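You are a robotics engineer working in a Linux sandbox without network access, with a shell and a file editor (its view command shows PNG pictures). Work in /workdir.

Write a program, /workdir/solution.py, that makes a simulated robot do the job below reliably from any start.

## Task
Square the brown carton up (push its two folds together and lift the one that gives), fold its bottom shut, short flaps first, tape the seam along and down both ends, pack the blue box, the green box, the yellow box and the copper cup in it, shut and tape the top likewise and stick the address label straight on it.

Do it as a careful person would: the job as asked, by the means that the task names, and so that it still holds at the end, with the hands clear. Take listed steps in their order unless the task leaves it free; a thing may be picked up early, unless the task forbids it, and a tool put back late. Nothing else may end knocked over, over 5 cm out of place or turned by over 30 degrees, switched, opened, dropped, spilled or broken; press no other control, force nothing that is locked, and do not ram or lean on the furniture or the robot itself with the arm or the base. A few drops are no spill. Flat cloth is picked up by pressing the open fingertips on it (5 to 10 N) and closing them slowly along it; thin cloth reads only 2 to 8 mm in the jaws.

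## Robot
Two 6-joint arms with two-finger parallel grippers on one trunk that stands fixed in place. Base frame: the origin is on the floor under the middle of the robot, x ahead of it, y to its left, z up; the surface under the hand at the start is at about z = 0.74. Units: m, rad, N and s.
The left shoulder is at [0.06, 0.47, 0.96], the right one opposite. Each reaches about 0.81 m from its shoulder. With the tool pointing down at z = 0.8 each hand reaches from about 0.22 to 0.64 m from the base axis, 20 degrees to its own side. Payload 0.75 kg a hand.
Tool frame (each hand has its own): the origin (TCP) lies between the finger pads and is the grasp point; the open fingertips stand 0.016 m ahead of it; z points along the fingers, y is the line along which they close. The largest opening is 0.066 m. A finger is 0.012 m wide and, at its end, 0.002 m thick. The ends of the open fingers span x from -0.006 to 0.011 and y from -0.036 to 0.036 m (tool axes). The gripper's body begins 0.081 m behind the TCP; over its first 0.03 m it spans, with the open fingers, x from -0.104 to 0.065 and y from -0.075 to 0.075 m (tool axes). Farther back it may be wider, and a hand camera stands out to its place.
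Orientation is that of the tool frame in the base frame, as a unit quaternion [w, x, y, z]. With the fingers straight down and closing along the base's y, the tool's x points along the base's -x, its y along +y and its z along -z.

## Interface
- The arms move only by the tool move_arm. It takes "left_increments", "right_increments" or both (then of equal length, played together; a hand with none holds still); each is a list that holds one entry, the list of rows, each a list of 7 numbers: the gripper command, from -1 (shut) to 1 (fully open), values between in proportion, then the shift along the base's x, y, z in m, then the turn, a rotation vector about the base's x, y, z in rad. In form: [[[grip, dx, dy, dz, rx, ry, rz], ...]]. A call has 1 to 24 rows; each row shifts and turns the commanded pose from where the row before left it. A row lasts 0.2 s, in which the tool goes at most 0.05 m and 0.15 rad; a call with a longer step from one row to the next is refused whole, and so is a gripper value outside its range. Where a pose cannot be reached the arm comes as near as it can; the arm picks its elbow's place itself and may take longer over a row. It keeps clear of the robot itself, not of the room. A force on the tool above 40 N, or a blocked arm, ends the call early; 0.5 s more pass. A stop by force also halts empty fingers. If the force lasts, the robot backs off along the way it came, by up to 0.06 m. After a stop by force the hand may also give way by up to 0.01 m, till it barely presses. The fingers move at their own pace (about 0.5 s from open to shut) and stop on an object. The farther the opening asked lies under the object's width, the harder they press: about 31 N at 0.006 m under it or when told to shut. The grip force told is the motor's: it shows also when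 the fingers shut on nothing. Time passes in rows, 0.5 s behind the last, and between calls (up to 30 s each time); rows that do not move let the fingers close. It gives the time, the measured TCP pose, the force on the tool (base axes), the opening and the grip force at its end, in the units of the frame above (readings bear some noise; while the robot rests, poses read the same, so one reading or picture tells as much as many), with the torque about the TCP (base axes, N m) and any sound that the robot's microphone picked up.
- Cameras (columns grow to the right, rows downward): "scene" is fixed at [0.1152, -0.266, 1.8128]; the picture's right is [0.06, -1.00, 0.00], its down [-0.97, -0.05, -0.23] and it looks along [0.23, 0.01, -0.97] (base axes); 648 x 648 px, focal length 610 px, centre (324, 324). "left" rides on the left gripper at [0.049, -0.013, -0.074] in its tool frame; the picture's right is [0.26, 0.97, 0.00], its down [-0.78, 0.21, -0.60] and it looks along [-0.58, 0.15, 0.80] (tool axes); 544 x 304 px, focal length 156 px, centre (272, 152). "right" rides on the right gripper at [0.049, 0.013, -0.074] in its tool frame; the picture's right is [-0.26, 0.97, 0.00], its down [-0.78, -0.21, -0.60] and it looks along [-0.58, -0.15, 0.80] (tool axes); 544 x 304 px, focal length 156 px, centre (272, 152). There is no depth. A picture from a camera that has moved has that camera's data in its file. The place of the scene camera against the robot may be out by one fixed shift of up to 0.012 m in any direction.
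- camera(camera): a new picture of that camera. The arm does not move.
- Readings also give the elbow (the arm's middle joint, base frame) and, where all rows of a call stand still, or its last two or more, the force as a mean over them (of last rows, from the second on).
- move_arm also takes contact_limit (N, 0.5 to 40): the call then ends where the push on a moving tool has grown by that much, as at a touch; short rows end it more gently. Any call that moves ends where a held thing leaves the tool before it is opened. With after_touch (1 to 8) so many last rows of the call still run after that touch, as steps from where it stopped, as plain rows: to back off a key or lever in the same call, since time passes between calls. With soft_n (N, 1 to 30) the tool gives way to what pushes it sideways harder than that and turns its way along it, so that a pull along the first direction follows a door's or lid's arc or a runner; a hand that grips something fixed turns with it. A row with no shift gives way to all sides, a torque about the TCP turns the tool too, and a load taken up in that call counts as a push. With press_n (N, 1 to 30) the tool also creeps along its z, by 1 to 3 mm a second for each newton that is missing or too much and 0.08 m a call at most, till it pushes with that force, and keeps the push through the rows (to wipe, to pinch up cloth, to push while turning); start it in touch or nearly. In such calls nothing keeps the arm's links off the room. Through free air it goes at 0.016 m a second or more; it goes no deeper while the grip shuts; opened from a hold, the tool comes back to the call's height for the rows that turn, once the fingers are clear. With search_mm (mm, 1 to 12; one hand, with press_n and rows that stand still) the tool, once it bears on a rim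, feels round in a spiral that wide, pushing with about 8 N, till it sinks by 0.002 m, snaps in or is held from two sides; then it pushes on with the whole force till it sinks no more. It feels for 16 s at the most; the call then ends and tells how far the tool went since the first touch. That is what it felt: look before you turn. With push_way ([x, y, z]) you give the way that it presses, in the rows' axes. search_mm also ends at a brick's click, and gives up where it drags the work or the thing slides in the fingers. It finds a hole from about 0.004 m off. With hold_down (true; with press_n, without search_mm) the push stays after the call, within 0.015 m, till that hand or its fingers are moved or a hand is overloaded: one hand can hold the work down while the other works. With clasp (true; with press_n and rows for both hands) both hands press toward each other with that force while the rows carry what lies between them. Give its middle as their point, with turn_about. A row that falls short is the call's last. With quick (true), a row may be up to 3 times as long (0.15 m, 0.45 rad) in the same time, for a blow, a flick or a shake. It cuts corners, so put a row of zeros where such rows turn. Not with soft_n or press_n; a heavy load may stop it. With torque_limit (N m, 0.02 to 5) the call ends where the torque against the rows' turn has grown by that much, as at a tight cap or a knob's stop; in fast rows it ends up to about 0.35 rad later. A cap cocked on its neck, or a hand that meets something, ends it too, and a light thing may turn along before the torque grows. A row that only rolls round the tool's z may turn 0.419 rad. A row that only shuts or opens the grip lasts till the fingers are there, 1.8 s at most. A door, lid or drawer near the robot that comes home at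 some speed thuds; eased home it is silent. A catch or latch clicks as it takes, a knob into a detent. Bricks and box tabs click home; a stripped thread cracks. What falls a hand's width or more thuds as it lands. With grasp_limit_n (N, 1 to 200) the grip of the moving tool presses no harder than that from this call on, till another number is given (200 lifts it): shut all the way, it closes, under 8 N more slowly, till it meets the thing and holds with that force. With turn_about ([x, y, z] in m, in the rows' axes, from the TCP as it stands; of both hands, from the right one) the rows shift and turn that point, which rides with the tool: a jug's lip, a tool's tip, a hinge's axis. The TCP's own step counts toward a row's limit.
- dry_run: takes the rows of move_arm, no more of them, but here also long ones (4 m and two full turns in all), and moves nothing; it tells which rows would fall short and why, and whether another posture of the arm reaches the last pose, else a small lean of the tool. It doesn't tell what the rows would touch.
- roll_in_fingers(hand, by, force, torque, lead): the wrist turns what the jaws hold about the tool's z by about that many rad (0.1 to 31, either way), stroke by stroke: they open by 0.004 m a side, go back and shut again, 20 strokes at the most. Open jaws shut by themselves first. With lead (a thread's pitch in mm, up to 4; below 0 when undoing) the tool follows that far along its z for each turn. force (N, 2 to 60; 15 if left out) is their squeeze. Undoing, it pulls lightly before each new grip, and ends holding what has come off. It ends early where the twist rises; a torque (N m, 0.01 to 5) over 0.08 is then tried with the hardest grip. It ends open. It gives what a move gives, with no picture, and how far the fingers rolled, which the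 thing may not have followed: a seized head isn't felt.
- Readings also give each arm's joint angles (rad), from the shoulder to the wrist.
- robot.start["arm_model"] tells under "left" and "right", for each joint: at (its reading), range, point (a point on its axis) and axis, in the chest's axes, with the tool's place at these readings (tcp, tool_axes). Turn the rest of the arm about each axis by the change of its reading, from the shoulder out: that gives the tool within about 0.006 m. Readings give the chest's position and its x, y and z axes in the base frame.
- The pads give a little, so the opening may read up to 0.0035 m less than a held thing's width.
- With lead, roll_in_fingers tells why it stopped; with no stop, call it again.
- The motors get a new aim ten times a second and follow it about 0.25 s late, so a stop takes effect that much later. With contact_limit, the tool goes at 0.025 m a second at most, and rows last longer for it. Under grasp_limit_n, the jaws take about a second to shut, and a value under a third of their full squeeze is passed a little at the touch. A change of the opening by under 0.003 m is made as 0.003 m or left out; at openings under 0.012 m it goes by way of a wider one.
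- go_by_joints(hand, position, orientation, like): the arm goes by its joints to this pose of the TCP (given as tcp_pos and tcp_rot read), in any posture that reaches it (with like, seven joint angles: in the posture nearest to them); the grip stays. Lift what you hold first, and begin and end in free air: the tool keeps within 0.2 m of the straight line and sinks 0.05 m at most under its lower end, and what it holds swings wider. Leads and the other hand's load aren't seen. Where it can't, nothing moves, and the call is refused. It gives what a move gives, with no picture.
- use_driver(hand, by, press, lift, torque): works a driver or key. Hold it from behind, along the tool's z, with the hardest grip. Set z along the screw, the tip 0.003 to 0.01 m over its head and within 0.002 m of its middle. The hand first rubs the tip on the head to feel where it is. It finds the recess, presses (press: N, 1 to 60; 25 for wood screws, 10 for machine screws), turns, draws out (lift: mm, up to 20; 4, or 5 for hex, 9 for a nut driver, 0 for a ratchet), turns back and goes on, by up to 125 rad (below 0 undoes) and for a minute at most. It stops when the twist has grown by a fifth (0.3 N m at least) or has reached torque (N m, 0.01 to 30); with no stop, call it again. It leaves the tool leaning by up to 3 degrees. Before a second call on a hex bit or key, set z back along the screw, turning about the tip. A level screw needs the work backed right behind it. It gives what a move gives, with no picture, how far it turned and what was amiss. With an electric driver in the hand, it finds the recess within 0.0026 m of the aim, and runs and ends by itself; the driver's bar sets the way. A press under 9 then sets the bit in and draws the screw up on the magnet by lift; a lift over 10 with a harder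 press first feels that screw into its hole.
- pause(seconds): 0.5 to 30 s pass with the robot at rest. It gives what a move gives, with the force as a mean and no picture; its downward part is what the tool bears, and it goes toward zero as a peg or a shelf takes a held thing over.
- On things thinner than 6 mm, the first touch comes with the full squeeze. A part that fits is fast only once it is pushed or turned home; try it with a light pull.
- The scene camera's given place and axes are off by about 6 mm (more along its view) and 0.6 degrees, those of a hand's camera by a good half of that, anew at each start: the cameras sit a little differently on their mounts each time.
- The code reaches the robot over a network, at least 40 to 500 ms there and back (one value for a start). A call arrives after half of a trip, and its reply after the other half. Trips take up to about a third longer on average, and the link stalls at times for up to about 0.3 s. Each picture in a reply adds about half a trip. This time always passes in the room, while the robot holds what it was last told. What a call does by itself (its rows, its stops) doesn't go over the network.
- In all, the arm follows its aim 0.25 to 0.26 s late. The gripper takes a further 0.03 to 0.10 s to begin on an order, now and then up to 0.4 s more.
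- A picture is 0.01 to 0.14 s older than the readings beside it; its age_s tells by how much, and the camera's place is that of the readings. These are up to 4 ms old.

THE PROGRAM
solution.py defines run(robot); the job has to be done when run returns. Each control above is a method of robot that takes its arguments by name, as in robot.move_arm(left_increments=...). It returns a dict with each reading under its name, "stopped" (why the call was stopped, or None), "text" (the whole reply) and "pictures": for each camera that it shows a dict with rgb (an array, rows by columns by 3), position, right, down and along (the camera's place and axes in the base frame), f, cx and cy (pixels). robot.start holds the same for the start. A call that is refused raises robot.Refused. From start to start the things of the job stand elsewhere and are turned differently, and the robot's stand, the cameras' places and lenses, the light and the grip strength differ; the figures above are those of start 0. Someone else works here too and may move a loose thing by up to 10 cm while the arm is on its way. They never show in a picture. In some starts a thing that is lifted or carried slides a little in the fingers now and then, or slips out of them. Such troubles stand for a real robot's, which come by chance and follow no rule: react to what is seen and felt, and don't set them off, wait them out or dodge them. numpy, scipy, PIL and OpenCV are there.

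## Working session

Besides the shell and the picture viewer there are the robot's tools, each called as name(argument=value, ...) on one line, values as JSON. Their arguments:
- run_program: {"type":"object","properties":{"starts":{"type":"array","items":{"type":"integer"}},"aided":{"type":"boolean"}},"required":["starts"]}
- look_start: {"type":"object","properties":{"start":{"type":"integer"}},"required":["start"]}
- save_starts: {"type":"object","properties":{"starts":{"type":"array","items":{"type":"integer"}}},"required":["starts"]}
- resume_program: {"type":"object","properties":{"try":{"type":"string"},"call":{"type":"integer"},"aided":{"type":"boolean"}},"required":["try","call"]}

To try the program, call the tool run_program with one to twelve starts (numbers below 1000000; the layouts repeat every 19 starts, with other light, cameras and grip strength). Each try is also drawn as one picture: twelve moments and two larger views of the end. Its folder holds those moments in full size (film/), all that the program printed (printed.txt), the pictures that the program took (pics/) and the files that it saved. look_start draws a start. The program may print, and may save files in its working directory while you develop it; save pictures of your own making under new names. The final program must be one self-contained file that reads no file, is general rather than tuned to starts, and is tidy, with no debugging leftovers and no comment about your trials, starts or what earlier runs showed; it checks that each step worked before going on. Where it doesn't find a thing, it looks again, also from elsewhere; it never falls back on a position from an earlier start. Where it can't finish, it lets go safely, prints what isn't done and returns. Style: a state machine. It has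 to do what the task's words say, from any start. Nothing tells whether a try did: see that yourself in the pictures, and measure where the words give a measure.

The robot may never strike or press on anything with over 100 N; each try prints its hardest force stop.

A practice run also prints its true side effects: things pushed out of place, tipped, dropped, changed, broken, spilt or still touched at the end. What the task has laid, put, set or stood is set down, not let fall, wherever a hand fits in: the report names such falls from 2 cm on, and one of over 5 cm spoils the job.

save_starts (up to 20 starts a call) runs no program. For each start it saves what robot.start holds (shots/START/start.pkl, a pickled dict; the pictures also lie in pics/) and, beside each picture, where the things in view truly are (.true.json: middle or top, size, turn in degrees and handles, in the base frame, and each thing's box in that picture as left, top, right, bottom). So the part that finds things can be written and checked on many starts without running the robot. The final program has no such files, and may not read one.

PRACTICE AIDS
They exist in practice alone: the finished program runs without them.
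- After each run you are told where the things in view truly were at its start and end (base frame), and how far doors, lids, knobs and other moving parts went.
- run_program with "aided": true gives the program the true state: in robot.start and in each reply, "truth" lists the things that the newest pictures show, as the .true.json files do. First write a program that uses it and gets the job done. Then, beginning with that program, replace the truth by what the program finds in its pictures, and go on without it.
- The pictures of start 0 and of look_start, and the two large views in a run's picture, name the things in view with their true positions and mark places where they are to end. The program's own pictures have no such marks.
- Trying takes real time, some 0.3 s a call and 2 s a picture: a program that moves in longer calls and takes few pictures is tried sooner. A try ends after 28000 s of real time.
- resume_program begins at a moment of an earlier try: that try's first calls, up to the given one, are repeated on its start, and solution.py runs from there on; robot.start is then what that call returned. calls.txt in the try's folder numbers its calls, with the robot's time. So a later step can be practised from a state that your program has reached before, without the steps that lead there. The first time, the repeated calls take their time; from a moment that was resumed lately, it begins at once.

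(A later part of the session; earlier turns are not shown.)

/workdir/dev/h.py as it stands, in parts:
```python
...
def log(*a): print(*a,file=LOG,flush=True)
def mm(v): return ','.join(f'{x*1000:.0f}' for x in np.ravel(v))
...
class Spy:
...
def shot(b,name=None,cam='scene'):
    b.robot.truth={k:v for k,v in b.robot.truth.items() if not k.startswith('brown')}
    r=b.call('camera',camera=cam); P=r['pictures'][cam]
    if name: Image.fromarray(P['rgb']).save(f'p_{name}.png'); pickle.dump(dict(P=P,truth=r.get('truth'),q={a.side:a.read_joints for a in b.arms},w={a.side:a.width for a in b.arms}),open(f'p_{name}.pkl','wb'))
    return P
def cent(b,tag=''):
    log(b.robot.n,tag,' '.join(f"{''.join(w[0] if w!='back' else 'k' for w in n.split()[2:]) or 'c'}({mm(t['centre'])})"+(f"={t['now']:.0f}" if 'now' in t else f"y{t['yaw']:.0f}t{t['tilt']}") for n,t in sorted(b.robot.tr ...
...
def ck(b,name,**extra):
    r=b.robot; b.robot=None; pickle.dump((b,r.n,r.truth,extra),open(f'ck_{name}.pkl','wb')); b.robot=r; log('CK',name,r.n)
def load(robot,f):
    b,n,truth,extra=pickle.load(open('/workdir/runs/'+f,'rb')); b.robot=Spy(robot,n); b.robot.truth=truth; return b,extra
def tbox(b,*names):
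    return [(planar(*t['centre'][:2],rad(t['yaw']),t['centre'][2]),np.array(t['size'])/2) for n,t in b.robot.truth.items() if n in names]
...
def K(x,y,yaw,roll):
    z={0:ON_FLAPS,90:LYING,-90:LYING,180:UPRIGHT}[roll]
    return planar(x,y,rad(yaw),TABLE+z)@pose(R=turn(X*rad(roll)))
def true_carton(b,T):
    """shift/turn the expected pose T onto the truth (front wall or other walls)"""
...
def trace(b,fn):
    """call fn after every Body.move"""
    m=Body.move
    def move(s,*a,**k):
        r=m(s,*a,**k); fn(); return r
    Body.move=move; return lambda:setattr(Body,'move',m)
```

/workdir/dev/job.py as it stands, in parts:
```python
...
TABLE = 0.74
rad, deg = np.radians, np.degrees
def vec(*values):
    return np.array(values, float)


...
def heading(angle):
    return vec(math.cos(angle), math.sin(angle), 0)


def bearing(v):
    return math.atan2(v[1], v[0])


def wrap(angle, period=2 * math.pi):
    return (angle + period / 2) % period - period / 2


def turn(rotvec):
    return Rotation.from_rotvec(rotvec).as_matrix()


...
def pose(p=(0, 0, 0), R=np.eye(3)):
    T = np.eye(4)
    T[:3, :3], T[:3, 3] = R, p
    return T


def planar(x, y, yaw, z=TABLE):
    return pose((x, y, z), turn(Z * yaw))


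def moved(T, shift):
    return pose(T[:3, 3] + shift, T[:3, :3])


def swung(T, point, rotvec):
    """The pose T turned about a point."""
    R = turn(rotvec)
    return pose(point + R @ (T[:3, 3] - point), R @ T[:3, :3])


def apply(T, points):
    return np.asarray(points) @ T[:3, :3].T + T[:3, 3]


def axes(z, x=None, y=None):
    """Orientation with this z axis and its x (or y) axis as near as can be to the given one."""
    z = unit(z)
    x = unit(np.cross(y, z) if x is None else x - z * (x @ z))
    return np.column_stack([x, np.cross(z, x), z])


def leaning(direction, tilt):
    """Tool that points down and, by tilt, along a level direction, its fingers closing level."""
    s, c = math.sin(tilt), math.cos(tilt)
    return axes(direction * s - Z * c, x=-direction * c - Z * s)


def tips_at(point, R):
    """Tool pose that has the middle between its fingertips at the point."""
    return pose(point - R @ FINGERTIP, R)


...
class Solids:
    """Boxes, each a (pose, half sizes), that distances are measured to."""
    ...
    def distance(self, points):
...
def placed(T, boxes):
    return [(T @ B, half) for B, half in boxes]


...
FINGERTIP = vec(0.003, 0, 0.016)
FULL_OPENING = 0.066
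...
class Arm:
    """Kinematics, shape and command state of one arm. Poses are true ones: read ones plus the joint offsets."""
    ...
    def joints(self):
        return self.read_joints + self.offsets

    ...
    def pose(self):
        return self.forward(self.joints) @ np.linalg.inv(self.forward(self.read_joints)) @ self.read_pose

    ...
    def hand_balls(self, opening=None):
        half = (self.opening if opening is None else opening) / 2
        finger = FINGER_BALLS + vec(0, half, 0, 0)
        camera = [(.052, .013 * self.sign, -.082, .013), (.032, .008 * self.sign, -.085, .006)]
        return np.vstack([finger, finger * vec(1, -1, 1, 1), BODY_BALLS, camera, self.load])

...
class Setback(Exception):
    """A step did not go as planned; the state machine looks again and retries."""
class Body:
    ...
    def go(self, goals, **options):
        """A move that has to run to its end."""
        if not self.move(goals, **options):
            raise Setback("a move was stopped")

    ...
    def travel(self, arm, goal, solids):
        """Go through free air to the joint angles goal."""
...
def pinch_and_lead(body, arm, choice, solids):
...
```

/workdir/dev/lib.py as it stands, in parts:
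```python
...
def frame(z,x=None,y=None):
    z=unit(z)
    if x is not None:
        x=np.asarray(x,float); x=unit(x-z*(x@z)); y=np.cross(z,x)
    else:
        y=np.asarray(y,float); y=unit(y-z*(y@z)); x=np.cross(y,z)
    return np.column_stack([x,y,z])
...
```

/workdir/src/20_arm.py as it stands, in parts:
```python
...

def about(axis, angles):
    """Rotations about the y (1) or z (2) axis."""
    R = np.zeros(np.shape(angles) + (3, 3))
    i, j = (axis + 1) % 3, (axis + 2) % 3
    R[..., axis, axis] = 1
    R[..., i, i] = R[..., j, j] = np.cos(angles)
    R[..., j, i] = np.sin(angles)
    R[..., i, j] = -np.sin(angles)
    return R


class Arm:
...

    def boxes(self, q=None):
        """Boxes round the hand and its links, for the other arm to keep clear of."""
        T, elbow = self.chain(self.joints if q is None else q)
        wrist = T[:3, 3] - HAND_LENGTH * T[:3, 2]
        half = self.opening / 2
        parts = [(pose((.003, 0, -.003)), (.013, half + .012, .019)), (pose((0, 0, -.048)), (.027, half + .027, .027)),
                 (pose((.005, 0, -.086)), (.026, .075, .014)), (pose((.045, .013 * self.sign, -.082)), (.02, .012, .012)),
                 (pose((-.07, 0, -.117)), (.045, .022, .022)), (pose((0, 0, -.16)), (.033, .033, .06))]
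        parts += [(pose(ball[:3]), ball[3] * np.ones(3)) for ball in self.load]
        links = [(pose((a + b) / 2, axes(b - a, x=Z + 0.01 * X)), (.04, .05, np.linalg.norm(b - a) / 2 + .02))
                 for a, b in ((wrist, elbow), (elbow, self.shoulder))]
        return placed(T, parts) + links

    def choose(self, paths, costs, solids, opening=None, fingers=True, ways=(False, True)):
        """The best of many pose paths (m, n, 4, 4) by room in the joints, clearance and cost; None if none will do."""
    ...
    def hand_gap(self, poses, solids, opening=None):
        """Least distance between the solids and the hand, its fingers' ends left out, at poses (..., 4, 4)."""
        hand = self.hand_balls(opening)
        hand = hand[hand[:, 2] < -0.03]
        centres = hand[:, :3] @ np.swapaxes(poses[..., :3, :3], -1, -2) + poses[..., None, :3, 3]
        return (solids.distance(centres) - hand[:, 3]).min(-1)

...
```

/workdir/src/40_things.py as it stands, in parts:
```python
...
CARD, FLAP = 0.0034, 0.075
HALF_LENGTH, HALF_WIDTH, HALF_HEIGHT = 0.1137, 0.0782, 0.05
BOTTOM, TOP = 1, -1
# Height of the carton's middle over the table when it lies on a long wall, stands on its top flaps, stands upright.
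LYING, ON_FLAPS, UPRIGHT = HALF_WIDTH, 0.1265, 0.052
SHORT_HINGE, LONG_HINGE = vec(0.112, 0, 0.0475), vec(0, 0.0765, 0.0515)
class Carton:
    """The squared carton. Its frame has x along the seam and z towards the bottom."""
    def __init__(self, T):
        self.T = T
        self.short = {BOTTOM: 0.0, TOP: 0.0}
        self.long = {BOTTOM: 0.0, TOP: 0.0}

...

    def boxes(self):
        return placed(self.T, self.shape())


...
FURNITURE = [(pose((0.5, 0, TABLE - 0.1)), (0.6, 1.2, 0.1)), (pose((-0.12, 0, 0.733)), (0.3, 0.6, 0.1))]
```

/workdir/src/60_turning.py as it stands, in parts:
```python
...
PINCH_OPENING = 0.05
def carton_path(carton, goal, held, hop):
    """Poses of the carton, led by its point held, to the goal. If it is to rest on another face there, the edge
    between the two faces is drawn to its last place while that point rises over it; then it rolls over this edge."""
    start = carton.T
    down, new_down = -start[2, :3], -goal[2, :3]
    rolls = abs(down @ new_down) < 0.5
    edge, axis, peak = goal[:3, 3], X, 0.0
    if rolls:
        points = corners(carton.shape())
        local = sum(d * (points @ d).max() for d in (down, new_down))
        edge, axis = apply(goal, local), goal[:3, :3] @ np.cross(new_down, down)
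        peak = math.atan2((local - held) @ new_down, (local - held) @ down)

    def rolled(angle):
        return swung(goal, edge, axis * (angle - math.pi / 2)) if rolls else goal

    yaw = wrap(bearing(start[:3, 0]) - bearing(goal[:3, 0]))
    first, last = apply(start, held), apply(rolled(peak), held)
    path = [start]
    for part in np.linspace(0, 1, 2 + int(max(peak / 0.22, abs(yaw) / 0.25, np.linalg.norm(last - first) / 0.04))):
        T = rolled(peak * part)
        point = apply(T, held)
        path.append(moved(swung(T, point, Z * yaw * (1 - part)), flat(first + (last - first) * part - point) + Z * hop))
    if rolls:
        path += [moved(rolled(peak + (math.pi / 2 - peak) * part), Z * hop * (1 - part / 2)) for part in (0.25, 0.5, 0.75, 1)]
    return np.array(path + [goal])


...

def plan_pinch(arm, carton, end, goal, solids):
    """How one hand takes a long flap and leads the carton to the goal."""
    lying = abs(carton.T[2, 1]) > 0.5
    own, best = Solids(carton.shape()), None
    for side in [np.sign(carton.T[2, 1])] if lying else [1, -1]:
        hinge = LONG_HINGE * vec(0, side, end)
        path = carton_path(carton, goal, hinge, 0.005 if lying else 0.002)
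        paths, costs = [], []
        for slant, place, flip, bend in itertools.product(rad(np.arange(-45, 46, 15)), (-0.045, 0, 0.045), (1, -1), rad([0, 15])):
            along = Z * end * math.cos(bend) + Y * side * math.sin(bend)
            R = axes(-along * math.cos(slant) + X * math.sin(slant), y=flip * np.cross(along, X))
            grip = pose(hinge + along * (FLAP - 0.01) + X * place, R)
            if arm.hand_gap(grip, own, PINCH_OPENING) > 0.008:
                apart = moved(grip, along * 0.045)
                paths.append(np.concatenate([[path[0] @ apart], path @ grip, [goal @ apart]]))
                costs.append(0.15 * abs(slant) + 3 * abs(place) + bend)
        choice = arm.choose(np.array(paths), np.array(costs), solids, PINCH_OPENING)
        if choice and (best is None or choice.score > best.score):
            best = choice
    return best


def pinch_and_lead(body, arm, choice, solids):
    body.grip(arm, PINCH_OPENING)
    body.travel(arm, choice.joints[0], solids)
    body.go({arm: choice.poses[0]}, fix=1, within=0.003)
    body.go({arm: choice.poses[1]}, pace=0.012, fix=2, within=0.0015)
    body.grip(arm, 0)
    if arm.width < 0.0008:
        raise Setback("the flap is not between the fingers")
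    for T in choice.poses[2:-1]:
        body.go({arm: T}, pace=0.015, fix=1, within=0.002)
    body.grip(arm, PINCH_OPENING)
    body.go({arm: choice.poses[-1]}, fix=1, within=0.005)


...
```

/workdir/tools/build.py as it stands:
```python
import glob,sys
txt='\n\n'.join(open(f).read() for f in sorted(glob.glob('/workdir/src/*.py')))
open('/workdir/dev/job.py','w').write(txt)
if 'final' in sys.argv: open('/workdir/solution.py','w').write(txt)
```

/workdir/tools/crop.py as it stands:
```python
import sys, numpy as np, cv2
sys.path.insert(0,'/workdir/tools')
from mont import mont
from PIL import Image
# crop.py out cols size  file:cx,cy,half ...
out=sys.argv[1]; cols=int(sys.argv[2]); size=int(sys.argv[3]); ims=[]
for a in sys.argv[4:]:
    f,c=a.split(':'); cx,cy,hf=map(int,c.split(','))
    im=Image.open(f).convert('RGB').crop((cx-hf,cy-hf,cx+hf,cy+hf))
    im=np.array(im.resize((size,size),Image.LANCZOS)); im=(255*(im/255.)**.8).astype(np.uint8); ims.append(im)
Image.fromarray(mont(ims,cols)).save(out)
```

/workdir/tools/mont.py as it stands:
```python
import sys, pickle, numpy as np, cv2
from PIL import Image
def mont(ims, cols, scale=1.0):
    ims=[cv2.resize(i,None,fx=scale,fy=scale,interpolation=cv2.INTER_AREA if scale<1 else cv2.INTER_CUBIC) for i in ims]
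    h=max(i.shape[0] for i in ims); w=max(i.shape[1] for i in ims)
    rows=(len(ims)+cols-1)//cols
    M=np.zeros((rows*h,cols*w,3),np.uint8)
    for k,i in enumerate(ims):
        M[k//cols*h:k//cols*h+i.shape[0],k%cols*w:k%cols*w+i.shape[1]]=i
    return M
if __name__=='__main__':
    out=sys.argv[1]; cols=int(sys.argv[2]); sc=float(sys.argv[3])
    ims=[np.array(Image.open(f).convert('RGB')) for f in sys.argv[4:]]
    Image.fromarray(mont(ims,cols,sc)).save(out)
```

resume_program(try="062_start6", call=505, aided=true)

```text
start 6: the program ran to its end; ended at 696 s after 102 calls; force stops 0; side effects: none; picture: runs/071_start6/film.png
truly, at the start (base frame, m): brown carton middle [0.404, -0.076, 0.742], turned -85.0 degrees; blue box middle [0.508, 0.161, 0.756], turned -2.0 degrees; brown carton inside top [0.359, -0.08, 0.818], turned -85.0 degrees; green box middle [0.279, 0.096, 0.754], turned -139.0 degrees; yellow box middle [0.394, 0.172, 0.752], turned 152.0 degrees; copper cup middle [0.222, 0.193, 0.761], turned -90.0 degrees; address label middle [0.4, 0.306, 0.815], turned -93.0 degrees; brown carton left bottom flap middle [0.316, -0.048, 0.748], turned to 0.0 degrees (shut 90.0, open 0.0); brown carton front bottom flap middle [0.315, -0.084, 0.742], turned to 0.0 degrees (shut 90.0, open 0.0); brown carton left wall middle [0.401, -0.041, 0.748], turned to 2.0 degrees (shut 90.0, open 0.0); label feeder middle [0.426, 0.305, 0.777], turned -93.0 degrees; brown carton back bottom flap middle [0.328, -0.233, 0.751], turned to 0.0 degrees (shut 90.0, open 0.0); brown carton back wall middle [0.416, -0.225, 0.751], turned to 178.0 degrees (shut 90.0, open 0.0); brown carton left top flap middle [0.486, -0.034, 0.748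], turned to 0.0 degrees (shut 90.0, open 0.0); brown carton front top flap middle [0.492, -0.069, 0.742], turned to 0.0 degrees (shut 90.0, open 0.0); brown carton back top flap middle [0.505, -0.218, 0.751], turned to 0.0 degrees (shut 90.0, open 0.0)
truly, at the end (base frame, m): brown carton middle [0.404, -0.199, 0.792], turned -42.0 degrees; blue box middle [0.508, 0.161, 0.756], turned -2.0 degrees; brown carton inside top [0.353, -0.256, 0.748], turned -42.0 degrees; green box middle [0.279, 0.096, 0.754], turned -139.0 degrees; yellow box middle [0.394, 0.172, 0.752], turned 152.0 degrees; copper cup middle [0.222, 0.193, 0.761], turned -90.0 degrees; address label middle [0.4, 0.306, 0.815], turned -93.0 degrees; brown carton front top flap middle [0.402, -0.201, 0.881], turned to 4.8 degrees (shut 90.0, open 0.0); brown carton left top flap middle [0.27, -0.182, 0.877], turned to 1.2 degrees (shut 90.0, open 0.0); brown carton right top flap middle [0.435, -0.33, 0.877], turned to 1.5 degrees (shut 90.0, open 0.0); brown carton back top flap middle [0.301, -0.313, 0.881], turned to -0.5 degrees (shut 90.0, open 0.0); brown carton left wall middle [0.27, -0.181, 0.792], turned to 90.0 degrees (shut 90.0, open 0.0); brown carton front bottom flap middle [0.379, -0.228, 0.742], turned to 90.0 degrees (shut 90.0, open 0.0); brown carton right wall middle [0.436, -0.331, 0.792], turned to 90.0 degrees (shut 90.0, open 0.0); brown carton left bottom flap middle [0.298, -0.207, 0.746], turned to 89.7 degrees (shut 90.0, open 0.0); brown carton back wall middle [0.301, -0.313, 0.793], turned to 90.0 degrees (shut 90.0, open 0.0)
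truly, parts that move: brown carton left bottom flap turns from 90 (shut) to 0 (open) degrees: 0 at the start, 0 to 90 on the way, 89.7 at the end; brown carton front bottom flap turns from 90 (shut) to 0 (open) degrees: 0 at the start, 0 to 90.1 on the way, 90 at the end; brown carton left wall turns from 90 (shut) to 0 (open) degrees: 2 at the start, 2 to 90.1 on the way, 90 at the end; brown carton back bottom flap turns from 90 (shut) to 0 (open) degrees: 0 at the start, 0 to 90.3 on the way, 90.2 at the end; brown carton back wall turns from 90 (shut) to 0 (open) degrees: 178 at the start, 90 to 178 on the way, 90 at the end; brown carton left top flap turns from 90 (shut) to 0 (open) degrees: 0 at the start, 0 to 1.5 on the way, 1.2 at the end; brown carton front top flap turns from 90 (shut) to 0 (open) degrees: 0 at the start, -17 to 21.3 on the way, 4.8 at the end; brown carton back top flap turns from 90 (shut) to 0 (open) degrees: 0 at the start, -0.5 to 1.4 on the way, -0.5 at the end
```

```bash
cd /workdir; cd $(ls -d runs/*|tail -1); cut -c1-220 log.txt; python3 ../../tools/crop.py /workdir/view/a.png 2 400 p_b.png:450,300,200 p_c.png:450,300,200
```

```text
517 313,-267,866 90 | l e 1,-0,-3 | r e -2,2,-6
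520 311,-266,868 90 | l e -2,-1,-4 | r e 2,-0,-1
523 311,-271,872 89 | l e -11,2,-10 | r e 10,-12,7
526 312,-271,879 90 | l e -9,5,-7 | r e 11,-12,6
529 301,-276,901 101 | l e -10,6,-8 | r e 9,-11,0
532 293,-282,923 111 | l e -9,7,-6 | r e 9,-10,2
535 287,-286,940 122 | l e -7,11,-3 | r e 8,-9,0
538 282,-293,950 134 | l e -6,11,1 | r e 6,-11,1
541 329,-272,953 146 | l e -2,7,-1 | r e 8,-15,-3
544 371,-250,941 157 | l e 1,8,-3 | r e 9,-15,-2
546 404,-230,926 169 | l e -2,6,-1 | r e 8,-16,-2
548 437,-213,900 178 | l e -2,6,-1 | r e 9,-17,-1
551 438,-211,898 178 | l e -1,7,-1 | r e 9,-17,-2
553 433,-204,895 180 | l e 3,5,-12 | r e -1,4,-2
556 433,-204,895 180 | l e 3,3,1 | r e -2,-1,-13
557  c(433,-204,895)y-60t180 ktf(356,-249,742)=0 kw(433,-204,742)=90 fbf(477,-179,857)=90 ftf(356,-249,891)=6 ltf(304,-150,818)=0 lw(377,-107,818)=90 rtf(415,-344,819)=0
is 433,-204,818 -59.99999999999999
CK b 557
0.8821902754903828 [-0.0437  0.5012  2.69    1.7886  1.5815 -1.6192]
570 433,-204,895 180 | l e 0,-2,-4 | r e -1,0,-1
574 433,-204,895 180 | l e 0,-2,-5 | r e 1,0,-2
578 434,-204,895 180 | l e 0,-2,-6 | r e 1,1,2
581 406,-226,901 173 | l e 1,-1,-6 | r e 0,0,-0
584 377,-249,903 165 | l e 1,-1,-6 | r e -1,-1,0
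587 357,-270,916 168 | l e 1,-1,-6 | r e 2,-1,2
590 388,-237,901 149 | l e 1,-1,-7 | r e 0,1,4
593 425,-203,882 130 | l e 1,-1,-7 | r e 5,2,4
596 393,-211,798 92 | l e 1,-1,-7 | r e -3,-1,-14
599 414,-192,791 78 | l e 1,-2,-7 | r e 5,1,13
602 416,-189,790 74 | l e 1,-2,-7 | r e 6,2,13
606 404,-199,792 90 | l e 1,-2,-9 | r e 3,3,-3
607  c(404,-199,792)y-42t90 ktf(301,-313,881)=-0 kw(301,-313,793)=90 fbf(379,-228,742)=90 ftf(402,-201,881)=5 ltf(270,-182,877)=1 lw(270,-181,792)=90 rbf(407,-305,746)=90 rtf(435,-330,877)=2 rw(436,-331,792)=90
is 353,-256,792 -42.0
CK c 607
```

View /workdir/view/a.png

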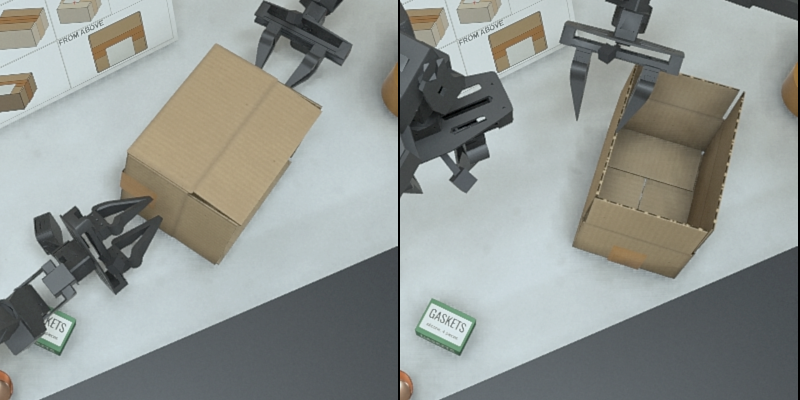

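```bash
cd /workdir
cat > /tmp/t.py <<'E'
import sys,os,time; sys.path.insert(0,'/workdir/dev'); os.chdir('/tmp')
from h import *
R=Arm('right')
def solids(far,near=0):
    b=[(pose((s*.1118,0,.792)),(.0017,.078,.05)) for s in(1,-1)]+[(pose((0,s*.0765,.792)),(.113,.0017,.05)) for s in(1,-1)]
    b+=[(pose((s*.112,0,.8395+.0375)),(.0017,.072,.0375)) for s in(1,-1)]
    for s,a in((1,far),(-1,near)):
        al=Z*math.cos(rad(a))+Y*s*math.sin(rad(a)); b.append((pose(vec(0,s*.0765,.8435)+al*.0375,axes(al,x=X)),(.111,.0017,.0375)))
    return Solids(b)
hand=np.vstack([R.hand_balls(.04),[(0,0,-.17,.034),(0,0,-.13,.03)]])
U,N=np.meshgrid(np.arange(-.08,.081,.004),np.arange(-.06,.065,.004),indexing='ij')
for far,near in((0,0),(20,0),(20,20),(45,0),(60,0)):
  S=solids(far,near)
  for tip in(.010,.018,.026):
    res=[]; umax=0
    for psi,tilt,side in itertools.product(range(0,91,15),range(0,46,5),(-15,0,15)):
        Rm=leaning(heading(rad(90-psi)),rad(tilt)); Rm=turn(Rm[:,0]*rad(side))@Rm
        c=(hand[:,:3]-FINGERTIP)@Rm.T
        P=np.stack([U,N,np.full_like(U,.7468+tip)],-1)
        g=(S.distance(P[:,:,None]+c)-hand[:,3]).min(-1)
        i=np.unravel_index(g.argmax(),g.shape); ok=g>.004
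        res.append((round(g.max()*1e3,1),psi,tilt,side,int(ok.sum()),mm([U[ok].min(),U[ok].max(),N[ok].min(),N[ok].max()]) if ok.any() else ''))
    print(far,near,tip,[tuple(map(str,r)) for r in sorted(res)[-1:]+sorted([r for r in res if r[3]==0],key=lambda r:(r[4],r[0]))[-1:]])
E
python3 /tmp/t.py | tr -d "'"
```

```text
0 0 0.01 [(2.0, 60, 25, -15, 0, ), (1.6, 45, 35, 0, 0, )]
0 0 0.018 [(4.2, 45, 35, 0, 19, 8,80,44,44), (4.2, 45, 35, 0, 19, 8,80,44,44)]
0 0 0.026 [(4.7, 45, 35, 0, 19, 8,80,44,44), (4.7, 45, 35, 0, 19, 8,80,44,44)]
20 0 0.01 [(10.0, 30, 25, 0, 45, -4,52,32,40), (10.0, 30, 25, 0, 45, -4,52,32,40)]
20 0 0.018 [(11.2, 30, 25, 0, 60, -4,52,32,44), (11.2, 30, 25, 0, 60, -4,52,32,44)]
20 0 0.026 [(13.1, 30, 25, 0, 75, -4,52,32,48), (11.9, 15, 25, 0, 91, -12,36,28,52)]
20 20 0.01 [(14.7, 15, 30, 0, 84, -12,40,32,52), (14.4, 0, 30, 0, 90, -28,28,36,56)]
20 20 0.018 [(17.4, 15, 35, 15, 112, 12,72,32,56), (17.4, 15, 30, 0, 112, -12,40,28,56)]
20 20 0.026 [(20.8, 15, 30, 0, 126, -12,40,28,60), (20.8, 15, 30, 0, 126, -12,40,28,60)]
45 0 0.01 [(20.4, 0, 20, 0, 150, -28,28,24,60), (20.4, 0, 20, 0, 150, -28,28,24,60)]
45 0 0.018 [(23.2, 0, 20, 0, 165, -28,28,24,64), (23.2, 0, 20, 0, 165, -28,28,24,64)]
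45 0 0.026 [(24.7, 0, 20, 0, 165, -28,28,24,64), (16.5, 0, 10, 0, 180, -28,28,8,52)]
60 0 0.01 [(25.1, 0, 15, 0, 165, -28,28,16,56), (19.6, 0, 10, 0, 180, -28,28,8,52)]
60 0 0.018 [(25.1, 0, 15, 0, 165, -28,28,16,56), (24.5, 0, 10, 0, 180, -28,28,8,52)]
60 0 0.026 [(25.7, 15, 10, 15, 165, 4,60,-4,36), (22.9, 0, 5, 0, 195, -28,28,0,48)]
```

```bash
cd /workdir; python3 - <<'E'
s=open('src/60_turning.py').read()
a=s.index('def plan_pinch'); b=s.index('def pinch_and_lead')
s=s[:a]+'''def flap_grips(arm, carton, end, side):
    """Tool poses in the carton's frame that pinch a long flap's edge, and their costs."""
    own, along = Solids(carton.shape()), carton.flap_way(end, side)
    grips, costs = [], []
    for slant, place, flip in itertools.product(rad(np.arange(-60, 61, 15)), (-0.07, -0.035, 0, 0.035, 0.07), (1, -1)):
        R = axes(-along * math.cos(slant) + X * math.sin(slant), y=flip * np.cross(along, X))
        grip = pose(LONG_HINGE * vec(0, side, end) + along * (FLAP - 0.01) + X * place, R)
        if arm.hand_gap(grip, own, PINCH_OPENING) > 0.008:
            grips.append(grip)
            costs.append(0.15 * abs(slant) + 3 * abs(place))
    return np.array(grips), np.array(costs)


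def plan_pinch(arm, carton, end, goal, solids):
    """How one hand takes a long flap and leads the carton to the goal."""
    lying, choices = abs(carton.T[2, 1]) > 0.5, []
    for side in [int(np.sign(carton.T[2, 1]))] if lying else [1, -1]:
        path = carton_path(carton, goal, LONG_HINGE * vec(0, side, end), 0.014 if lying else 0.002)
        away = pose(carton.flap_way(end, side) * 0.045)
        grips, costs = flap_grips(arm, carton, end, side)
        path = np.concatenate([[path[0] @ away], path, [goal @ away]])
        choices.append(arm.choose(path[None] @ grips[:, None], costs, solids, PINCH_OPENING))
    return best_of(choices)


def plan_spread(arm, carton, side, angle, solids):
    """How one hand bends a long top flap outwards by the angle and eases it back to where it will rest."""
    hinge, away = LONG_HINGE * vec(0, side, TOP), pose(carton.flap_way(TOP, side) * 0.045)
    grips, costs = flap_grips(arm, carton, TOP, side)
    bent = [moved(carton.T @ swung(pose(), hinge, X * side * angle * part), -Z * push)
            for part, push in ((0.25, 0.003), (0.5, 0.003), (0.75, 0.003), (1, 0.003), (0.75, 0.002), (0.5, 0))]
    path = np.array([carton.T @ away, carton.T, *bent, bent[-1] @ away])
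    return arm.choose(path[None] @ grips[:, None], costs, solids, PINCH_OPENING)


'''+s[b:]
s=s.replace("Z * hop * (1 - part / 2))","Z * (hop + (0.003 - hop) * part))")
open('src/60_turning.py','w').write(s)
s=open('src/20_arm.py').read()
s=s.replace('''def about(axis, angles):''','''def best_of(choices):
    return max(filter(None, choices), key=lambda choice: choice.score, default=None)


def about(axis, angles):''')
open('src/20_arm.py','w').write(s)
s=open('src/40_things.py').read()
a=s.index('        self.short = '); b=s.index('    def boxes')
s=s[:a]+'''        self.short = dict.fromkeys(FLAPS, 0.0)
        self.long = dict.fromkeys(FLAPS, 0.0)

    def set_flaps(self, flaps, end, angle):
        flaps[end, 1] = flaps[end, -1] = angle

    def flap_way(self, end, side):
        """The way from a long flap's hinge to its free edge."""
        return Z * end * math.cos(self.long[end, side]) - Y * side * math.sin(self.long[end, side])

    def flap_boxes(self, end):
        boxes = []
        for hinge, out, angles, half in ((SHORT_HINGE, X, self.short, 0.072), (LONG_HINGE, Y, self.long, 0.111)):
            for side in (1, -1):
                along = Z * end * math.cos(angles[end, side]) - out * side * math.sin(angles[end, side])
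                middle = hinge * vec(side, side, end) + along * FLAP / 2
                boxes.append((pose(middle, axes(along, x=np.cross(Z, out))), (half, CARD / 2, FLAP / 2)))
        return boxes

    def shape(self, hollow=False):
        """Body and flaps as boxes in the carton's frame."""
        body = [(pose(), (HALF_LENGTH, HALF_WIDTH, HALF_HEIGHT))]
        if hollow:
            body = [(pose(X * side * SHORT_HINGE), (CARD / 2, HALF_WIDTH, HALF_HEIGHT)) for side in (1, -1)]
            body += [(pose(Y * side * LONG_HINGE), (HALF_LENGTH, CARD / 2, HALF_HEIGHT)) for side in (1, -1)]
        return body + self.flap_boxes(BOTTOM) + self.flap_boxes(TOP)

'''+s[b:].replace('def boxes(self):\n        return placed(self.T, self.shape())','def boxes(self, hollow=False):\n        return placed(self.T, self.shape(hollow))')
s=s.replace("BOTTOM, TOP = 1, -1\n","BOTTOM, TOP = 1, -1\nFLAPS = list(itertools.product((BOTTOM, TOP), (1, -1)))\n")
open('src/40_things.py','w').write(s)
E
python3 tools/build.py; cat > /tmp/t.py <<'E'
import sys,os,time; sys.path.insert(0,'/workdir/dev'); os.chdir('/tmp')
from h import *
L,R=Arm('left'),Arm('right')
env=Solids(FURNITURE+[(pose((.37,-.5,.769)),(.16,.065,.029)),(pose((.58,-.2,.87),turn(Y*.35)),(.01,.22,.14))])
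for x,y in((.32,-.24),(.36,-.24),(.36,-.18),(.40,-.24)):
  for yaw in(-42,-25,-10,5):
    c=Carton(K(x,y,yaw,180)); c.set_flaps(c.short,BOTTOM,math.pi/2); c.set_flaps(c.long,BOTTOM,math.pi/2)
    side=int(np.sign(c.T[1,1]))
    print(x,y,yaw,[(p:=plan_spread(R,c,side,rad(a),env)) and round(float(p.score),2) for a in(45,60,75,90)],end=' | ')
  print()
E
python3 /tmp/t.py
```

```text
0.32 -0.24 -42 [0.68, None, None, None] | 0.32 -0.24 -25 [0.88, 0.66, 0.16, None] | 0.32 -0.24 -10 [0.92, 0.88, 0.46, None] | 0.32 -0.24 5 [0.96, 0.92, 0.53, None] | 
0.36 -0.24 -42 [0.39, None, None, None] | 0.36 -0.24 -25 [0.84, 0.46, None, None] | 0.36 -0.24 -10 [0.92, 0.84, 0.55, 0.14] | 0.36 -0.24 5 [0.96, 0.92, 0.77, None] | 
0.36 -0.18 -42 [None, None, None, None] | 0.36 -0.18 -25 [0.2, None, None, None] | 0.36 -0.18 -10 [0.84, 0.36, None, None] | 0.36 -0.18 5 [0.92, 0.74, 0.48, None] | 
0.4 -0.24 -42 [None, None, None, None] | 0.4 -0.24 -25 [0.79, 0.19, None, None] | 0.4 -0.24 -10 [0.88, 0.84, 0.4, None] | 0.4 -0.24 5 [0.96, 0.88, 0.84, 0.15] | 
```

```bash
cd /workdir; cat >> src/40_things.py <<'E'


class Thing:
    """Something that stands on the table, as a box with x along its length."""

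    def __init__(self, name, size, round_=False):
        self.name, self.half, self.round = name, np.array(size) / 2, round_
        self.T = None

    def at(self, x, y, yaw, floor=TABLE):
        return planar(x, y, yaw, floor + self.half[2])

    def boxes(self):
        return [] if self.T is None else [(self.T, self.half)]


def make_items():
    return [Thing("green box", (0.07, 0.052, 0.028)), Thing("yellow box", (0.06, 0.036, 0.024)),
            Thing("blue box", (0.105, 0.042, 0.032)), Thing("copper cup", (0.052, 0.052, 0.042), round_=True)]
E
cat > src/70_packing.py <<'E'
# ---------------------------------------------------------------- picking, placing and packing

FLOOR = TABLE + 0.0068
PACKING_TILT = rad(25)
# Where each item is set down along the carton, and whether it is then pushed on to that end wall.
SLOTS = {"green box": (-0.028, True), "yellow box": (0.03, True), "blue box": (0.033, False), "copper cup": (-0.021, False)}


def item_grip(item, azimuth, tilt, ahead=0.0, roll=0.0, flip=False):
    """Tool pose in the item's frame."""
    way = heading(azimuth)
    R = turn(way * roll) @ leaning(way, tilt) @ turn(Z * math.pi * flip)
    height = max(item.half[2] - 0.024, 0.008 + 0.007 * math.sin(tilt) + 0.03 * abs(math.sin(roll)) - item.half[2])
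    return tips_at(way * (ahead + 0.008 * math.sin(tilt)) + Z * height, R)


def azimuths(item):
    return rad(np.arange(0, 360, 20)) if item.round else (0, math.pi)


def packing_grips(item):
    ahead = max(item.half[0] - 0.034, 0)
    return np.array([item_grip(item, azimuth, PACKING_TILT, ahead) for azimuth in azimuths(item)])


def any_grips(item):
    options = list(itertools.product(azimuths(item), rad([0, 15, 30, 45]), rad([0] if item.round else [0, -10, 10]), (False, True)))
    return (np.array([item_grip(item, azimuth, tilt, 0, roll, flip) for azimuth, tilt, roll, flip in options]),
            np.array([0.3 * tilt + 2 * abs(roll) for _, tilt, roll, _ in options]))


def open_for(item):
    return min(2 * item.half[1] + 0.024, FULL_OPENING)


def plan_reach(arm, item, T, grips, costs, solids):
    """How the arm comes down on the item at pose T with one of the grips."""
    down = T @ grips
    above = down.copy()
    above[:, :3, 3] += Z * 0.05 - down[:, :3, 2] * 0.02
    return arm.choose(np.stack([above, down], 1), costs, Solids(solids.boxes[1:]), open_for(item))


def load_balls(item, grip):
    """The item as balls in the frame of the tool that holds it."""
    radius = np.linalg.norm(item.half[1:])
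    centres = np.linspace(-1, 1, 3)[:, None] * X * max(item.half[0] - radius / 2, 0)
    return np.column_stack([apply(np.linalg.inv(grip), centres), np.full(3, radius)])


def holds(arm, item):
    return abs(arm.width - 2 * item.half[1]) < 0.007


def take(body, arm, item, grip):
    """From above the item: grip it and lift it."""
    down = item.T @ grip
    body.go({arm: moved(down, Z * (2 * item.half[2] + 0.004) - down[:3, 2] * 0.005)}, fix=2, within=0.0015)
    body.go({arm: down}, pace=0.01, fix=2, within=0.0015)
    body.grip(arm, 0)
    if not holds(arm, item):
        raise Setback(f"the {item.name} is not between the fingers")
    body.go({arm: moved(down, Z * 0.07)}, pace=0.015, fix=1, within=0.005)
    if not holds(arm, item):
        raise Setback(f"the {item.name} slipped out")
    arm.load = load_balls(item, grip)


def set_down(body, arm, item, down):
    """Lower the held item to the tool pose down and open the fingers."""
    body.go({arm: moved(down, Z * 0.012)}, pace=0.015, fix=2, within=0.002)
    if not holds(arm, item):
        raise Setback(f"the {item.name} slipped out")
    body.move({arm: moved(down, Z * 0.001)}, pace=0.005, fix=1, within=0.002)
    arm.load = np.zeros((0, 4))
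    body.grip(arm, min(2 * item.half[1] + 0.01, FULL_OPENING))


def packing_frame(carton):
    """Frame on the carton's floor with x along the seam and y away from the right arm."""
    yaw = wrap(bearing(carton.T[:3, 0]) + rad(30), math.pi) - rad(30)
    return planar(*carton.T[:2, 3], yaw, FLOOR)


def plan_packing(arm, item, carton, solids):
    """How the item, held in a packing grip, is lowered into the carton and, if need be, pushed to its end."""
    frame, (place, pushed) = packing_frame(carton), SLOTS[item.name]
    grip, walls = packing_grips(item)[0], carton.boxes(hollow=True)
    paths, costs = [], []
    for skew, across in itertools.product(rad([0, 8, 16, 24]) * np.sign(place), np.arange(0.026, 0.054, 0.004)):
        way = heading(math.pi / 2 - skew)
        T = planar(*(vec(place, across, 0) - way * grip[0, 3])[:2], math.pi / 2 - skew, item.half[2])
        reach = item.half[0] if item.round else item.half[0] * math.cos(skew) + item.half[1] * abs(math.sin(skew))
        if T[1, 3] + reach < 0.07:
            down = T @ grip
            paths.append(frame @ np.array([moved(down, vec(-place * part, 0, height))
                                           for part, height in ((0.6, 0.2), (0.6, 0.12), (0.6, 0.07), (0, 0.035), (0, 0))]))
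            costs.append(abs(skew) * (0.5 if pushed else 1))
    return arm.choose(np.array(paths), np.array(costs), solids + walls, 2 * item.half[1] + 0.01, fingers=False)


def plan_push(arm, item, carton, solids):
    """How the shut fingers push the packed item on to its end wall."""
    frame = packing_frame(carton)
    u, across, _ = apply(np.linalg.inv(frame), item.T[:3, 3])
    way = np.sign(u)
    first, last = u - way * (item.half[1] + 0.016), way * (0.106 - 2 * item.half[1])
    paths, costs = [], []
    for skew, more, tilt, off in itertools.product(rad([0, 12, 24]), rad([0, 12, 24]), rad([20, 28, 35]), (0, 0.006, 0.012)):
        def tool(at, height, angle):
            return frame @ tips_at(vec(at, across + off, height), leaning(heading(math.pi / 2 - way * angle), tilt))
        paths.append([tool(first, 0.05, skew), tool(first, 0.015, skew), tool(last, 0.015, skew + more),
                      tool(last - way * 0.012, 0.02, skew + more), tool(way * 0.01, 0.08, skew), tool(way * 0.01, 0.22, skew)])
        costs.append(0.2 * (skew + more) + 20 * off)
    return arm.choose(np.array(paths), np.array(costs), solids + carton.boxes(hollow=True), 0, fingers=False, ways=[arm.flipped])
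E
python3 tools/build.py; cat > solution.py <<'E'
import sys; sys.path.insert(0,'/workdir/dev')
from h import *
def run(robot):
    b,e=load(robot,'071_start6/ck_b.pkl'); L,R=b.arms
    c=Carton(e['c'].T); c.set_flaps(c.short,BOTTOM,math.pi/2); c.set_flaps(c.long,BOTTOM,math.pi/2)
    base=FURNITURE+tbox(b,'label feeder')+e['env'][-2:]; its=make_items()
    def upd():
        shot(b)
        for it in its:
            t=b.robot.truth[it.name]; it.T=planar(*t['centre'][:2],rad(t['yaw']),t['centre'][2])
    def env(*skip): return Solids(base+[x for it in its if it not in skip for x in it.boxes()])
    upd()
    try:
        b.travel(L,vec(0.5,0.3,0.9,0,1.787,0.981),env()+c.boxes())
        g=K(.36,-.24,-10,180); ch=plan_pinch(R,c,TOP,g,env()); log(ch.score,ch.joints[0])
        pinch_and_lead(b,R,ch,env()+c.boxes())
        shot(b); c.T=true_carton(b,g); log('is',mm(c.T[:3,3]),deg(bearing(c.T[:3,0]))); side=int(np.sign(c.T[1,1]))
        ch=plan_spread(R,c,side,rad(75),env()); log(ch.score)
        def f(): shot(b); Tt=b.robot.truth; log(b.robot.n,Tt['brown carton']['tilt'] if 'brown carton' in Tt else '',Tt.get('brown carton front top flap',{}).get('now'),mm(R.pose[:3,3]-R.aim[:3,3]))
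        un=trace(b,f); pinch_and_lead(b,R,ch,env()+c.boxes()); un()
        shot(b,'a'); c.T=true_carton(b,g); log('is',mm(c.T[:3,3]),deg(bearing(c.T[:3,0]))); c.long[TOP,side]=rad(b.robot.truth['brown carton front top flap']['now'])
        ck(b,'a',c=c,base=base)
        for it in its:
            upd(); G,C=any_grips(it); p=plan_reach(L,it,it.T,G,C,env(it)+c.boxes()); grip=G[p.index]
            b.grip(L,open_for(it)); b.travel(L,p.joints[0],env()+c.boxes()); take(b,L,it,grip)
            opts=[]
            for yaw in rad(np.arange(0,360,20)):
                T=it.at(.36,.0,yaw); P=packing_grips(it); r=plan_reach(R,it,T,P,np.zeros(len(P)),env(it)+c.boxes()); l=plan_reach(L,it,T,grip[None],np.zeros(1),env(it)+c.boxes())
                if r and l: opts.append((min(r.score,l.score),l))
            l=max(opts,key=lambda o:o[0])[1]
            b.travel(L,l.joints[0],env(it)+c.boxes()); set_down(b,L,it,l.poses[1]); b.go({L:l.poses[0]}); it.T=l.poses[1]@np.linalg.inv(grip)
            b.travel(L,vec(0.5,0.3,0.9,0,1.787,0.981),env()+c.boxes())
            upd(); P=packing_grips(it); r=plan_reach(R,it,it.T,P,np.zeros(len(P)),env(it)+c.boxes())
            b.grip(R,open_for(it)); b.travel(R,r.joints[0],env()+c.boxes()); take(b,R,it,P[r.index])
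            p=plan_packing(R,it,c,env(it)); log(it.name,round(p.score,2),R.width)
            b.travel(R,p.joints[0],env(it)+c.boxes())
            for T in p.poses[:-1]: b.go({R:T},fix=1,within=.002)
            set_down(b,R,it,p.poses[-1]); it.T=p.poses[-1]@np.linalg.inv(P[0]); b.go({R:p.poses[-2]})
            if SLOTS[it.name][1]:
                p=plan_push(R,it,c,Solids(base)); log('push',round(p.score,2)); b.grip(R,0)
                for T in p.poses: b.go({R:T},pace=.012,fix=1,within=.002)
            else: b.go({R:list(p.poses[-3::-1])})
            b.travel(R,vec(0.12,-0.056,1.902,0.0,1.306,0.119),Solids(base)+c.boxes())
            upd(); shot(b,it.name[:4]); c.T=true_carton(b,c.T); F=packing_frame(c); log(b.robot.n,mm(F[:2,3]),*[(i.name[0],mm(apply(np.linalg.inv(F),i.T[:3,3])),round(deg(wrap(bearing(i.T[:3,0])-bearing(F[:3,0]),math.pi)))) for i in its[:its.index(it)+1]])
        ck(b,'b',c=c,base=base)
    except Setback as e: log('SETBACK',e); shot(b,'copp'); cent(b)
E
```

```text
(no output)
```

resume_program(try="071_start6", call=557, aided=true)

```text
start 6: the program ran to its end; ended at 743 s after 87 calls; force stops 0; side effects: spares seals is still touched; picture: runs/072_start6/film.png
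truly, at the start (base frame, m): brown carton middle [0.404, -0.076, 0.742], turned -85.0 degrees; blue box middle [0.508, 0.161, 0.756], turned -2.0 degrees; brown carton inside top [0.359, -0.08, 0.818], turned -85.0 degrees; green box middle [0.279, 0.096, 0.754], turned -139.0 degrees; yellow box middle [0.394, 0.172, 0.752], turned 152.0 degrees; copper cup middle [0.222, 0.193, 0.761], turned -90.0 degrees; address label middle [0.4, 0.306, 0.815], turned -93.0 degrees; brown carton left bottom flap middle [0.316, -0.048, 0.748], turned to 0.0 degrees (shut 90.0, open 0.0); brown carton front bottom flap middle [0.315, -0.084, 0.742], turned to 0.0 degrees (shut 90.0, open 0.0); brown carton left wall middle [0.401, -0.041, 0.748], turned to 2.0 degrees (shut 90.0, open 0.0); label feeder middle [0.426, 0.305, 0.777], turned -93.0 degrees; brown carton back bottom flap middle [0.328, -0.233, 0.751], turned to 0.0 degrees (shut 90.0, open 0.0); brown carton back wall middle [0.416, -0.225, 0.751], turned to 178.0 degrees (shut 90.0, open 0.0); brown carton left top flap middle [0.486, -0.034, 0.748], turned to 0.0 degrees (shut 90.0, open 0.0); brown carton front top flap middle [0.492, -0.069, 0.742], turned to 0.0 degrees (shut 90.0, open 0.0); brown carton back top flap middle [0.505, -0.218, 0.751], turned to 0.0 degrees (shut 90.0, open 0.0)
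truly, at the end (base frame, m): brown carton middle [0.384, -0.221, 0.792], turned -9.0 degrees; blue box middle [0.508, 0.161, 0.756], turned -2.0 degrees; brown carton inside top [0.372, -0.297, 0.748], turned -9.0 degrees; green box middle [0.403, 0.03, 0.779], turned 30.0 degrees; yellow box middle [0.394, 0.172, 0.752], turned 152.0 degrees; copper cup middle [0.222, 0.193, 0.761], turned -90.0 degrees; address label middle [0.4, 0.306, 0.815], turned -93.0 degrees; brown carton front top flap middle [0.384, -0.22, 0.881], turned to -1.3 degrees (shut 90.0, open 0.0); brown carton left top flap middle [0.261, -0.279, 0.878], turned to 0.2 degrees (shut 90.0, open 0.0); brown carton right top flap middle [0.482, -0.315, 0.878], turned to 0.1 degrees (shut 90.0, open 0.0); brown carton front bottom flap middle [0.378, -0.259, 0.742], turned to 90.0 degrees (shut 90.0, open 0.0); brown carton left wall middle [0.261, -0.279, 0.793], turned to 90.0 degrees (shut 90.0, open 0.0); label feeder middle [0.426, 0.305, 0.777], turned -93.0 degrees; brown carton right wall middle [0.482, -0.315, 0.793], turned to 90.0 degrees (shut 90.0, open 0.0); brown carton back top flap middle [0.359, -0.372, 0.882], turned to 0.4 degrees (shut 90.0, open 0.0); brown carton left bottom flap middle [0.299, -0.285, 0.746], turned to 89.7 degrees (shut 90.0, open 0.0)
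truly, parts that move: brown carton left bottom flap turns from 90 (shut) to 0 (open) degrees: 0 at the start, 0 to 90 on the way, 89.7 at the end; brown carton front bottom flap turns from 90 (shut) to 0 (open) degrees: 0 at the start, 0 to 90.1 on the way, 90 at the end; brown carton left wall turns from 90 (shut) to 0 (open) degrees: 2 at the start, 2 to 90.1 on the way, 90 at the end; brown carton back bottom flap turns from 90 (shut) to 0 (open) degrees: 0 at the start, 0 to 90.3 on the way, 89.8 at the end; brown carton back wall turns from 90 (shut) to 0 (open) degrees: 178 at the start, 90 to 178 on the way, 90 at the end; brown carton left top flap turns from 90 (shut) to 0 (open) degrees: 0 at the start, 0 to 0.2 on the way, 0.2 at the end; brown carton front top flap turns from 90 (shut) to 0 (open) degrees: 0 at the start, -9.7 to 10.6 on the way, -1.3 at the end; brown carton back top flap turns from 90 (shut) to 0 (open) degrees: 0 at the start, 0 to 0.4 on the way, 0.4 at the end
```

```bash
cd /workdir; cd $(ls -d runs/*|tail -1); cut -c1-220 log.txt; tail -3 printed.txt; python3 ../../tools/crop.py /workdir/view/a.png 2 400 p_a.png:450,300,200 p_copp.png:450,300,200
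```

```text
0.8164601836602552 [-0.1207  0.5196  2.7859  1.9689  1.6348 -1.7218]
is 370,-250,792 -11.0
0.5689140402195894
602 90 3.7 -0,-1,-2
604 90 3.7 0,-1,0
608 85 -9.7 -0,4,4
611 56 -2.5 -1,-1,-7
613 38 -2.5 1,2,-1
615 20 -2.5 -0,0,-1
618 38 -2.5 -0,1,-1
620 57 -2.5 -0,1,1
623 90 -1.3 2,-0,3
is 372,-297,792 -8.999999999999996
CK a 624
SETBACK the left arm refused a move: it found no way there; nothing moved
644  c(384,-221,792)y-9t90 ktf(359,-372,882)=0 fbf(378,-259,742)=90 ftf(384,-220,881)=-1 lbf(299,-285,746)=90 ltf(261,-279,878)=0 rbf(444,-309,746)=90 rtf(482,-315,878)=0 rw(482,-315,793)=90
```

```bash
cd /workdir
python3 - <<'E'
s=open('solution.py').read()
a=s.index("        g=K(.36,-.24,-10,180)"); b=s.index("        ck(b,'a'")
s=s[:a]+'''        side=int(np.sign(c.T[2,1])); ch=plan_spread(R,c,side,rad(90),env()); log(ch.score)
        def f(): shot(b); Tt=b.robot.truth; log(b.robot.n,Tt['brown carton']['tilt'] if 'brown carton' in Tt else '',Tt.get('brown carton front top flap',{}).get('now'),mm(R.pose[:3,3]-R.aim[:3,3]))
        un=trace(b,f); pinch_and_lead(b,R,ch,env()+c.boxes())
        shot(b); c.T=true_carton(b,c.T); log('is',mm(c.T[:3,3]),deg(bearing(c.T[:3,0]))); c.long[TOP,side]=rad(b.robot.truth['brown carton front top flap']['now'])
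        O=[(plan_pinch(R,c,TOP,K(.36,-.24,y,180),env()),y) for y in(-42,-30,-20,-10)]; log([p and round(p.score,2) for p,y in O]); ch,y=max([o for o in O if o[0]],key=lambda o:o[0].score); g=K(.36,-.24,y,180)
        pinch_and_lead(b,R,ch,env()+c.boxes()); un()
        b.travel(R,vec(0.12,-0.056,1.902,0.0,1.306,0.119),Solids(base)+[(g@B,h) for B,h in c.shape()])
        shot(b,'a'); c.T=true_carton(b,g); log('is',mm(c.T[:3,3]),deg(bearing(c.T[:3,0]))); c.long[TOP,side]=rad(b.robot.truth['brown carton front top flap']['now'])
'''+s[b:]
open('solution.py','w').write(s)
E
```

```text
(no output)
```

resume_program(try="071_start6", call=557, aided=true)

```text
start 6: the program ran to its end; ended at 678 s after 28 calls; force stops 0; side effects: none; picture: runs/073_start6/film.png
truly, at the start (base frame, m): brown carton middle [0.404, -0.076, 0.742], turned -85.0 degrees; blue box middle [0.508, 0.161, 0.756], turned -2.0 degrees; brown carton inside top [0.359, -0.08, 0.818], turned -85.0 degrees; green box middle [0.279, 0.096, 0.754], turned -139.0 degrees; yellow box middle [0.394, 0.172, 0.752], turned 152.0 degrees; copper cup middle [0.222, 0.193, 0.761], turned -90.0 degrees; address label middle [0.4, 0.306, 0.815], turned -93.0 degrees; brown carton left bottom flap middle [0.316, -0.048, 0.748], turned to 0.0 degrees (shut 90.0, open 0.0); brown carton front bottom flap middle [0.315, -0.084, 0.742], turned to 0.0 degrees (shut 90.0, open 0.0); brown carton left wall middle [0.401, -0.041, 0.748], turned to 2.0 degrees (shut 90.0, open 0.0); label feeder middle [0.426, 0.305, 0.777], turned -93.0 degrees; brown carton back bottom flap middle [0.328, -0.233, 0.751], turned to 0.0 degrees (shut 90.0, open 0.0); brown carton back wall middle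 [0.416, -0.225, 0.751], turned to 178.0 degrees (shut 90.0, open 0.0); brown carton left top flap middle [0.486, -0.034, 0.748], turned to 0.0 degrees (shut 90.0, open 0.0); brown carton front top flap middle [0.492, -0.069, 0.742], turned to 0.0 degrees (shut 90.0, open 0.0); brown carton back top flap middle [0.505, -0.218, 0.751], turned to 0.0 degrees (shut 90.0, open 0.0)
truly, at the end (base frame, m): brown carton middle [0.484, -0.188, 0.895], turned -69.0 degrees; blue box middle [0.508, 0.161, 0.756], turned -2.0 degrees; green box middle [0.279, 0.096, 0.754], turned -139.0 degrees; yellow box middle [0.394, 0.172, 0.752], turned 152.0 degrees; copper cup middle [0.222, 0.193, 0.761], turned -90.0 degrees; address label middle [0.4, 0.306, 0.815], turned -93.0 degrees; brown carton front top flap middle [0.402, -0.221, 0.895], turned to 0.5 degrees (shut 90.0, open 0.0); brown carton right top flap middle [0.446, -0.323, 0.819], turned to 0.1 degrees (shut 90.0, open 0.0); brown carton left top flap middle [0.364, -0.115, 0.818], turned to 0.2 degrees (shut 90.0, open 0.0); brown carton front bottom flap middle [0.532, -0.169, 0.857], turned to 90.0 degrees (shut 90.0, open 0.0); brown carton back top flap middle [0.402, -0.22, 0.742], turned to 0.9 degrees (shut 90.0, open 0.0); brown carton left wall middle [0.443, -0.084, 0.818], turned to 90.0 degrees (shut 90.0, open 0.0); brown carton back wall middle [0.484, -0.188, 0.742], turned to 90.0 degrees (shut 90.0, open 0.0); brown carton back bottom flap middle [0.531, -0.169, 0.78], turned to 90.0 degrees (shut 90.0, open 0.0); label feeder middle [0.426, 0.305, 0.777], turned -93.0 degrees; leaflet middle [0.725, -0.08, 0.873], turned -82.0 degrees
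truly, parts that move: brown carton left bottom flap turns from 90 (shut) to 0 (open) degrees: 0 at the start, 0 to 0 on the way, 0 at the end; brown carton front bottom flap turns from 90 (shut) to 0 (open) degrees: 0 at the start, 0 to 90.1 on the way, 90 at the end; brown carton left wall turns from 90 (shut) to 0 (open) degrees: 2 at the start, 2 to 90 on the way, 90 at the end; brown carton back bottom flap turns from 90 (shut) to 0 (open) degrees: 0 at the start, 0 to 90.1 on the way, 90 at the end; brown carton back wall turns from 90 (shut) to 0 (open) degrees: 178 at the start, 90 to 178 on the way, 90 at the end; brown carton left top flap turns from 90 (shut) to 0 (open) degrees: 0 at the start, 0 to 0.2 on the way, 0.2 at the end; brown carton front top flap turns from 90 (shut) to 0 (open) degrees: 0 at the start, -13.3 to 6.2 on the way, 0.5 at the end; brown carton back top flap turns from 90 (shut) to 0 (open) degrees: 0 at the start, 0 to 0.9 on the way, 0.9 at the end
```

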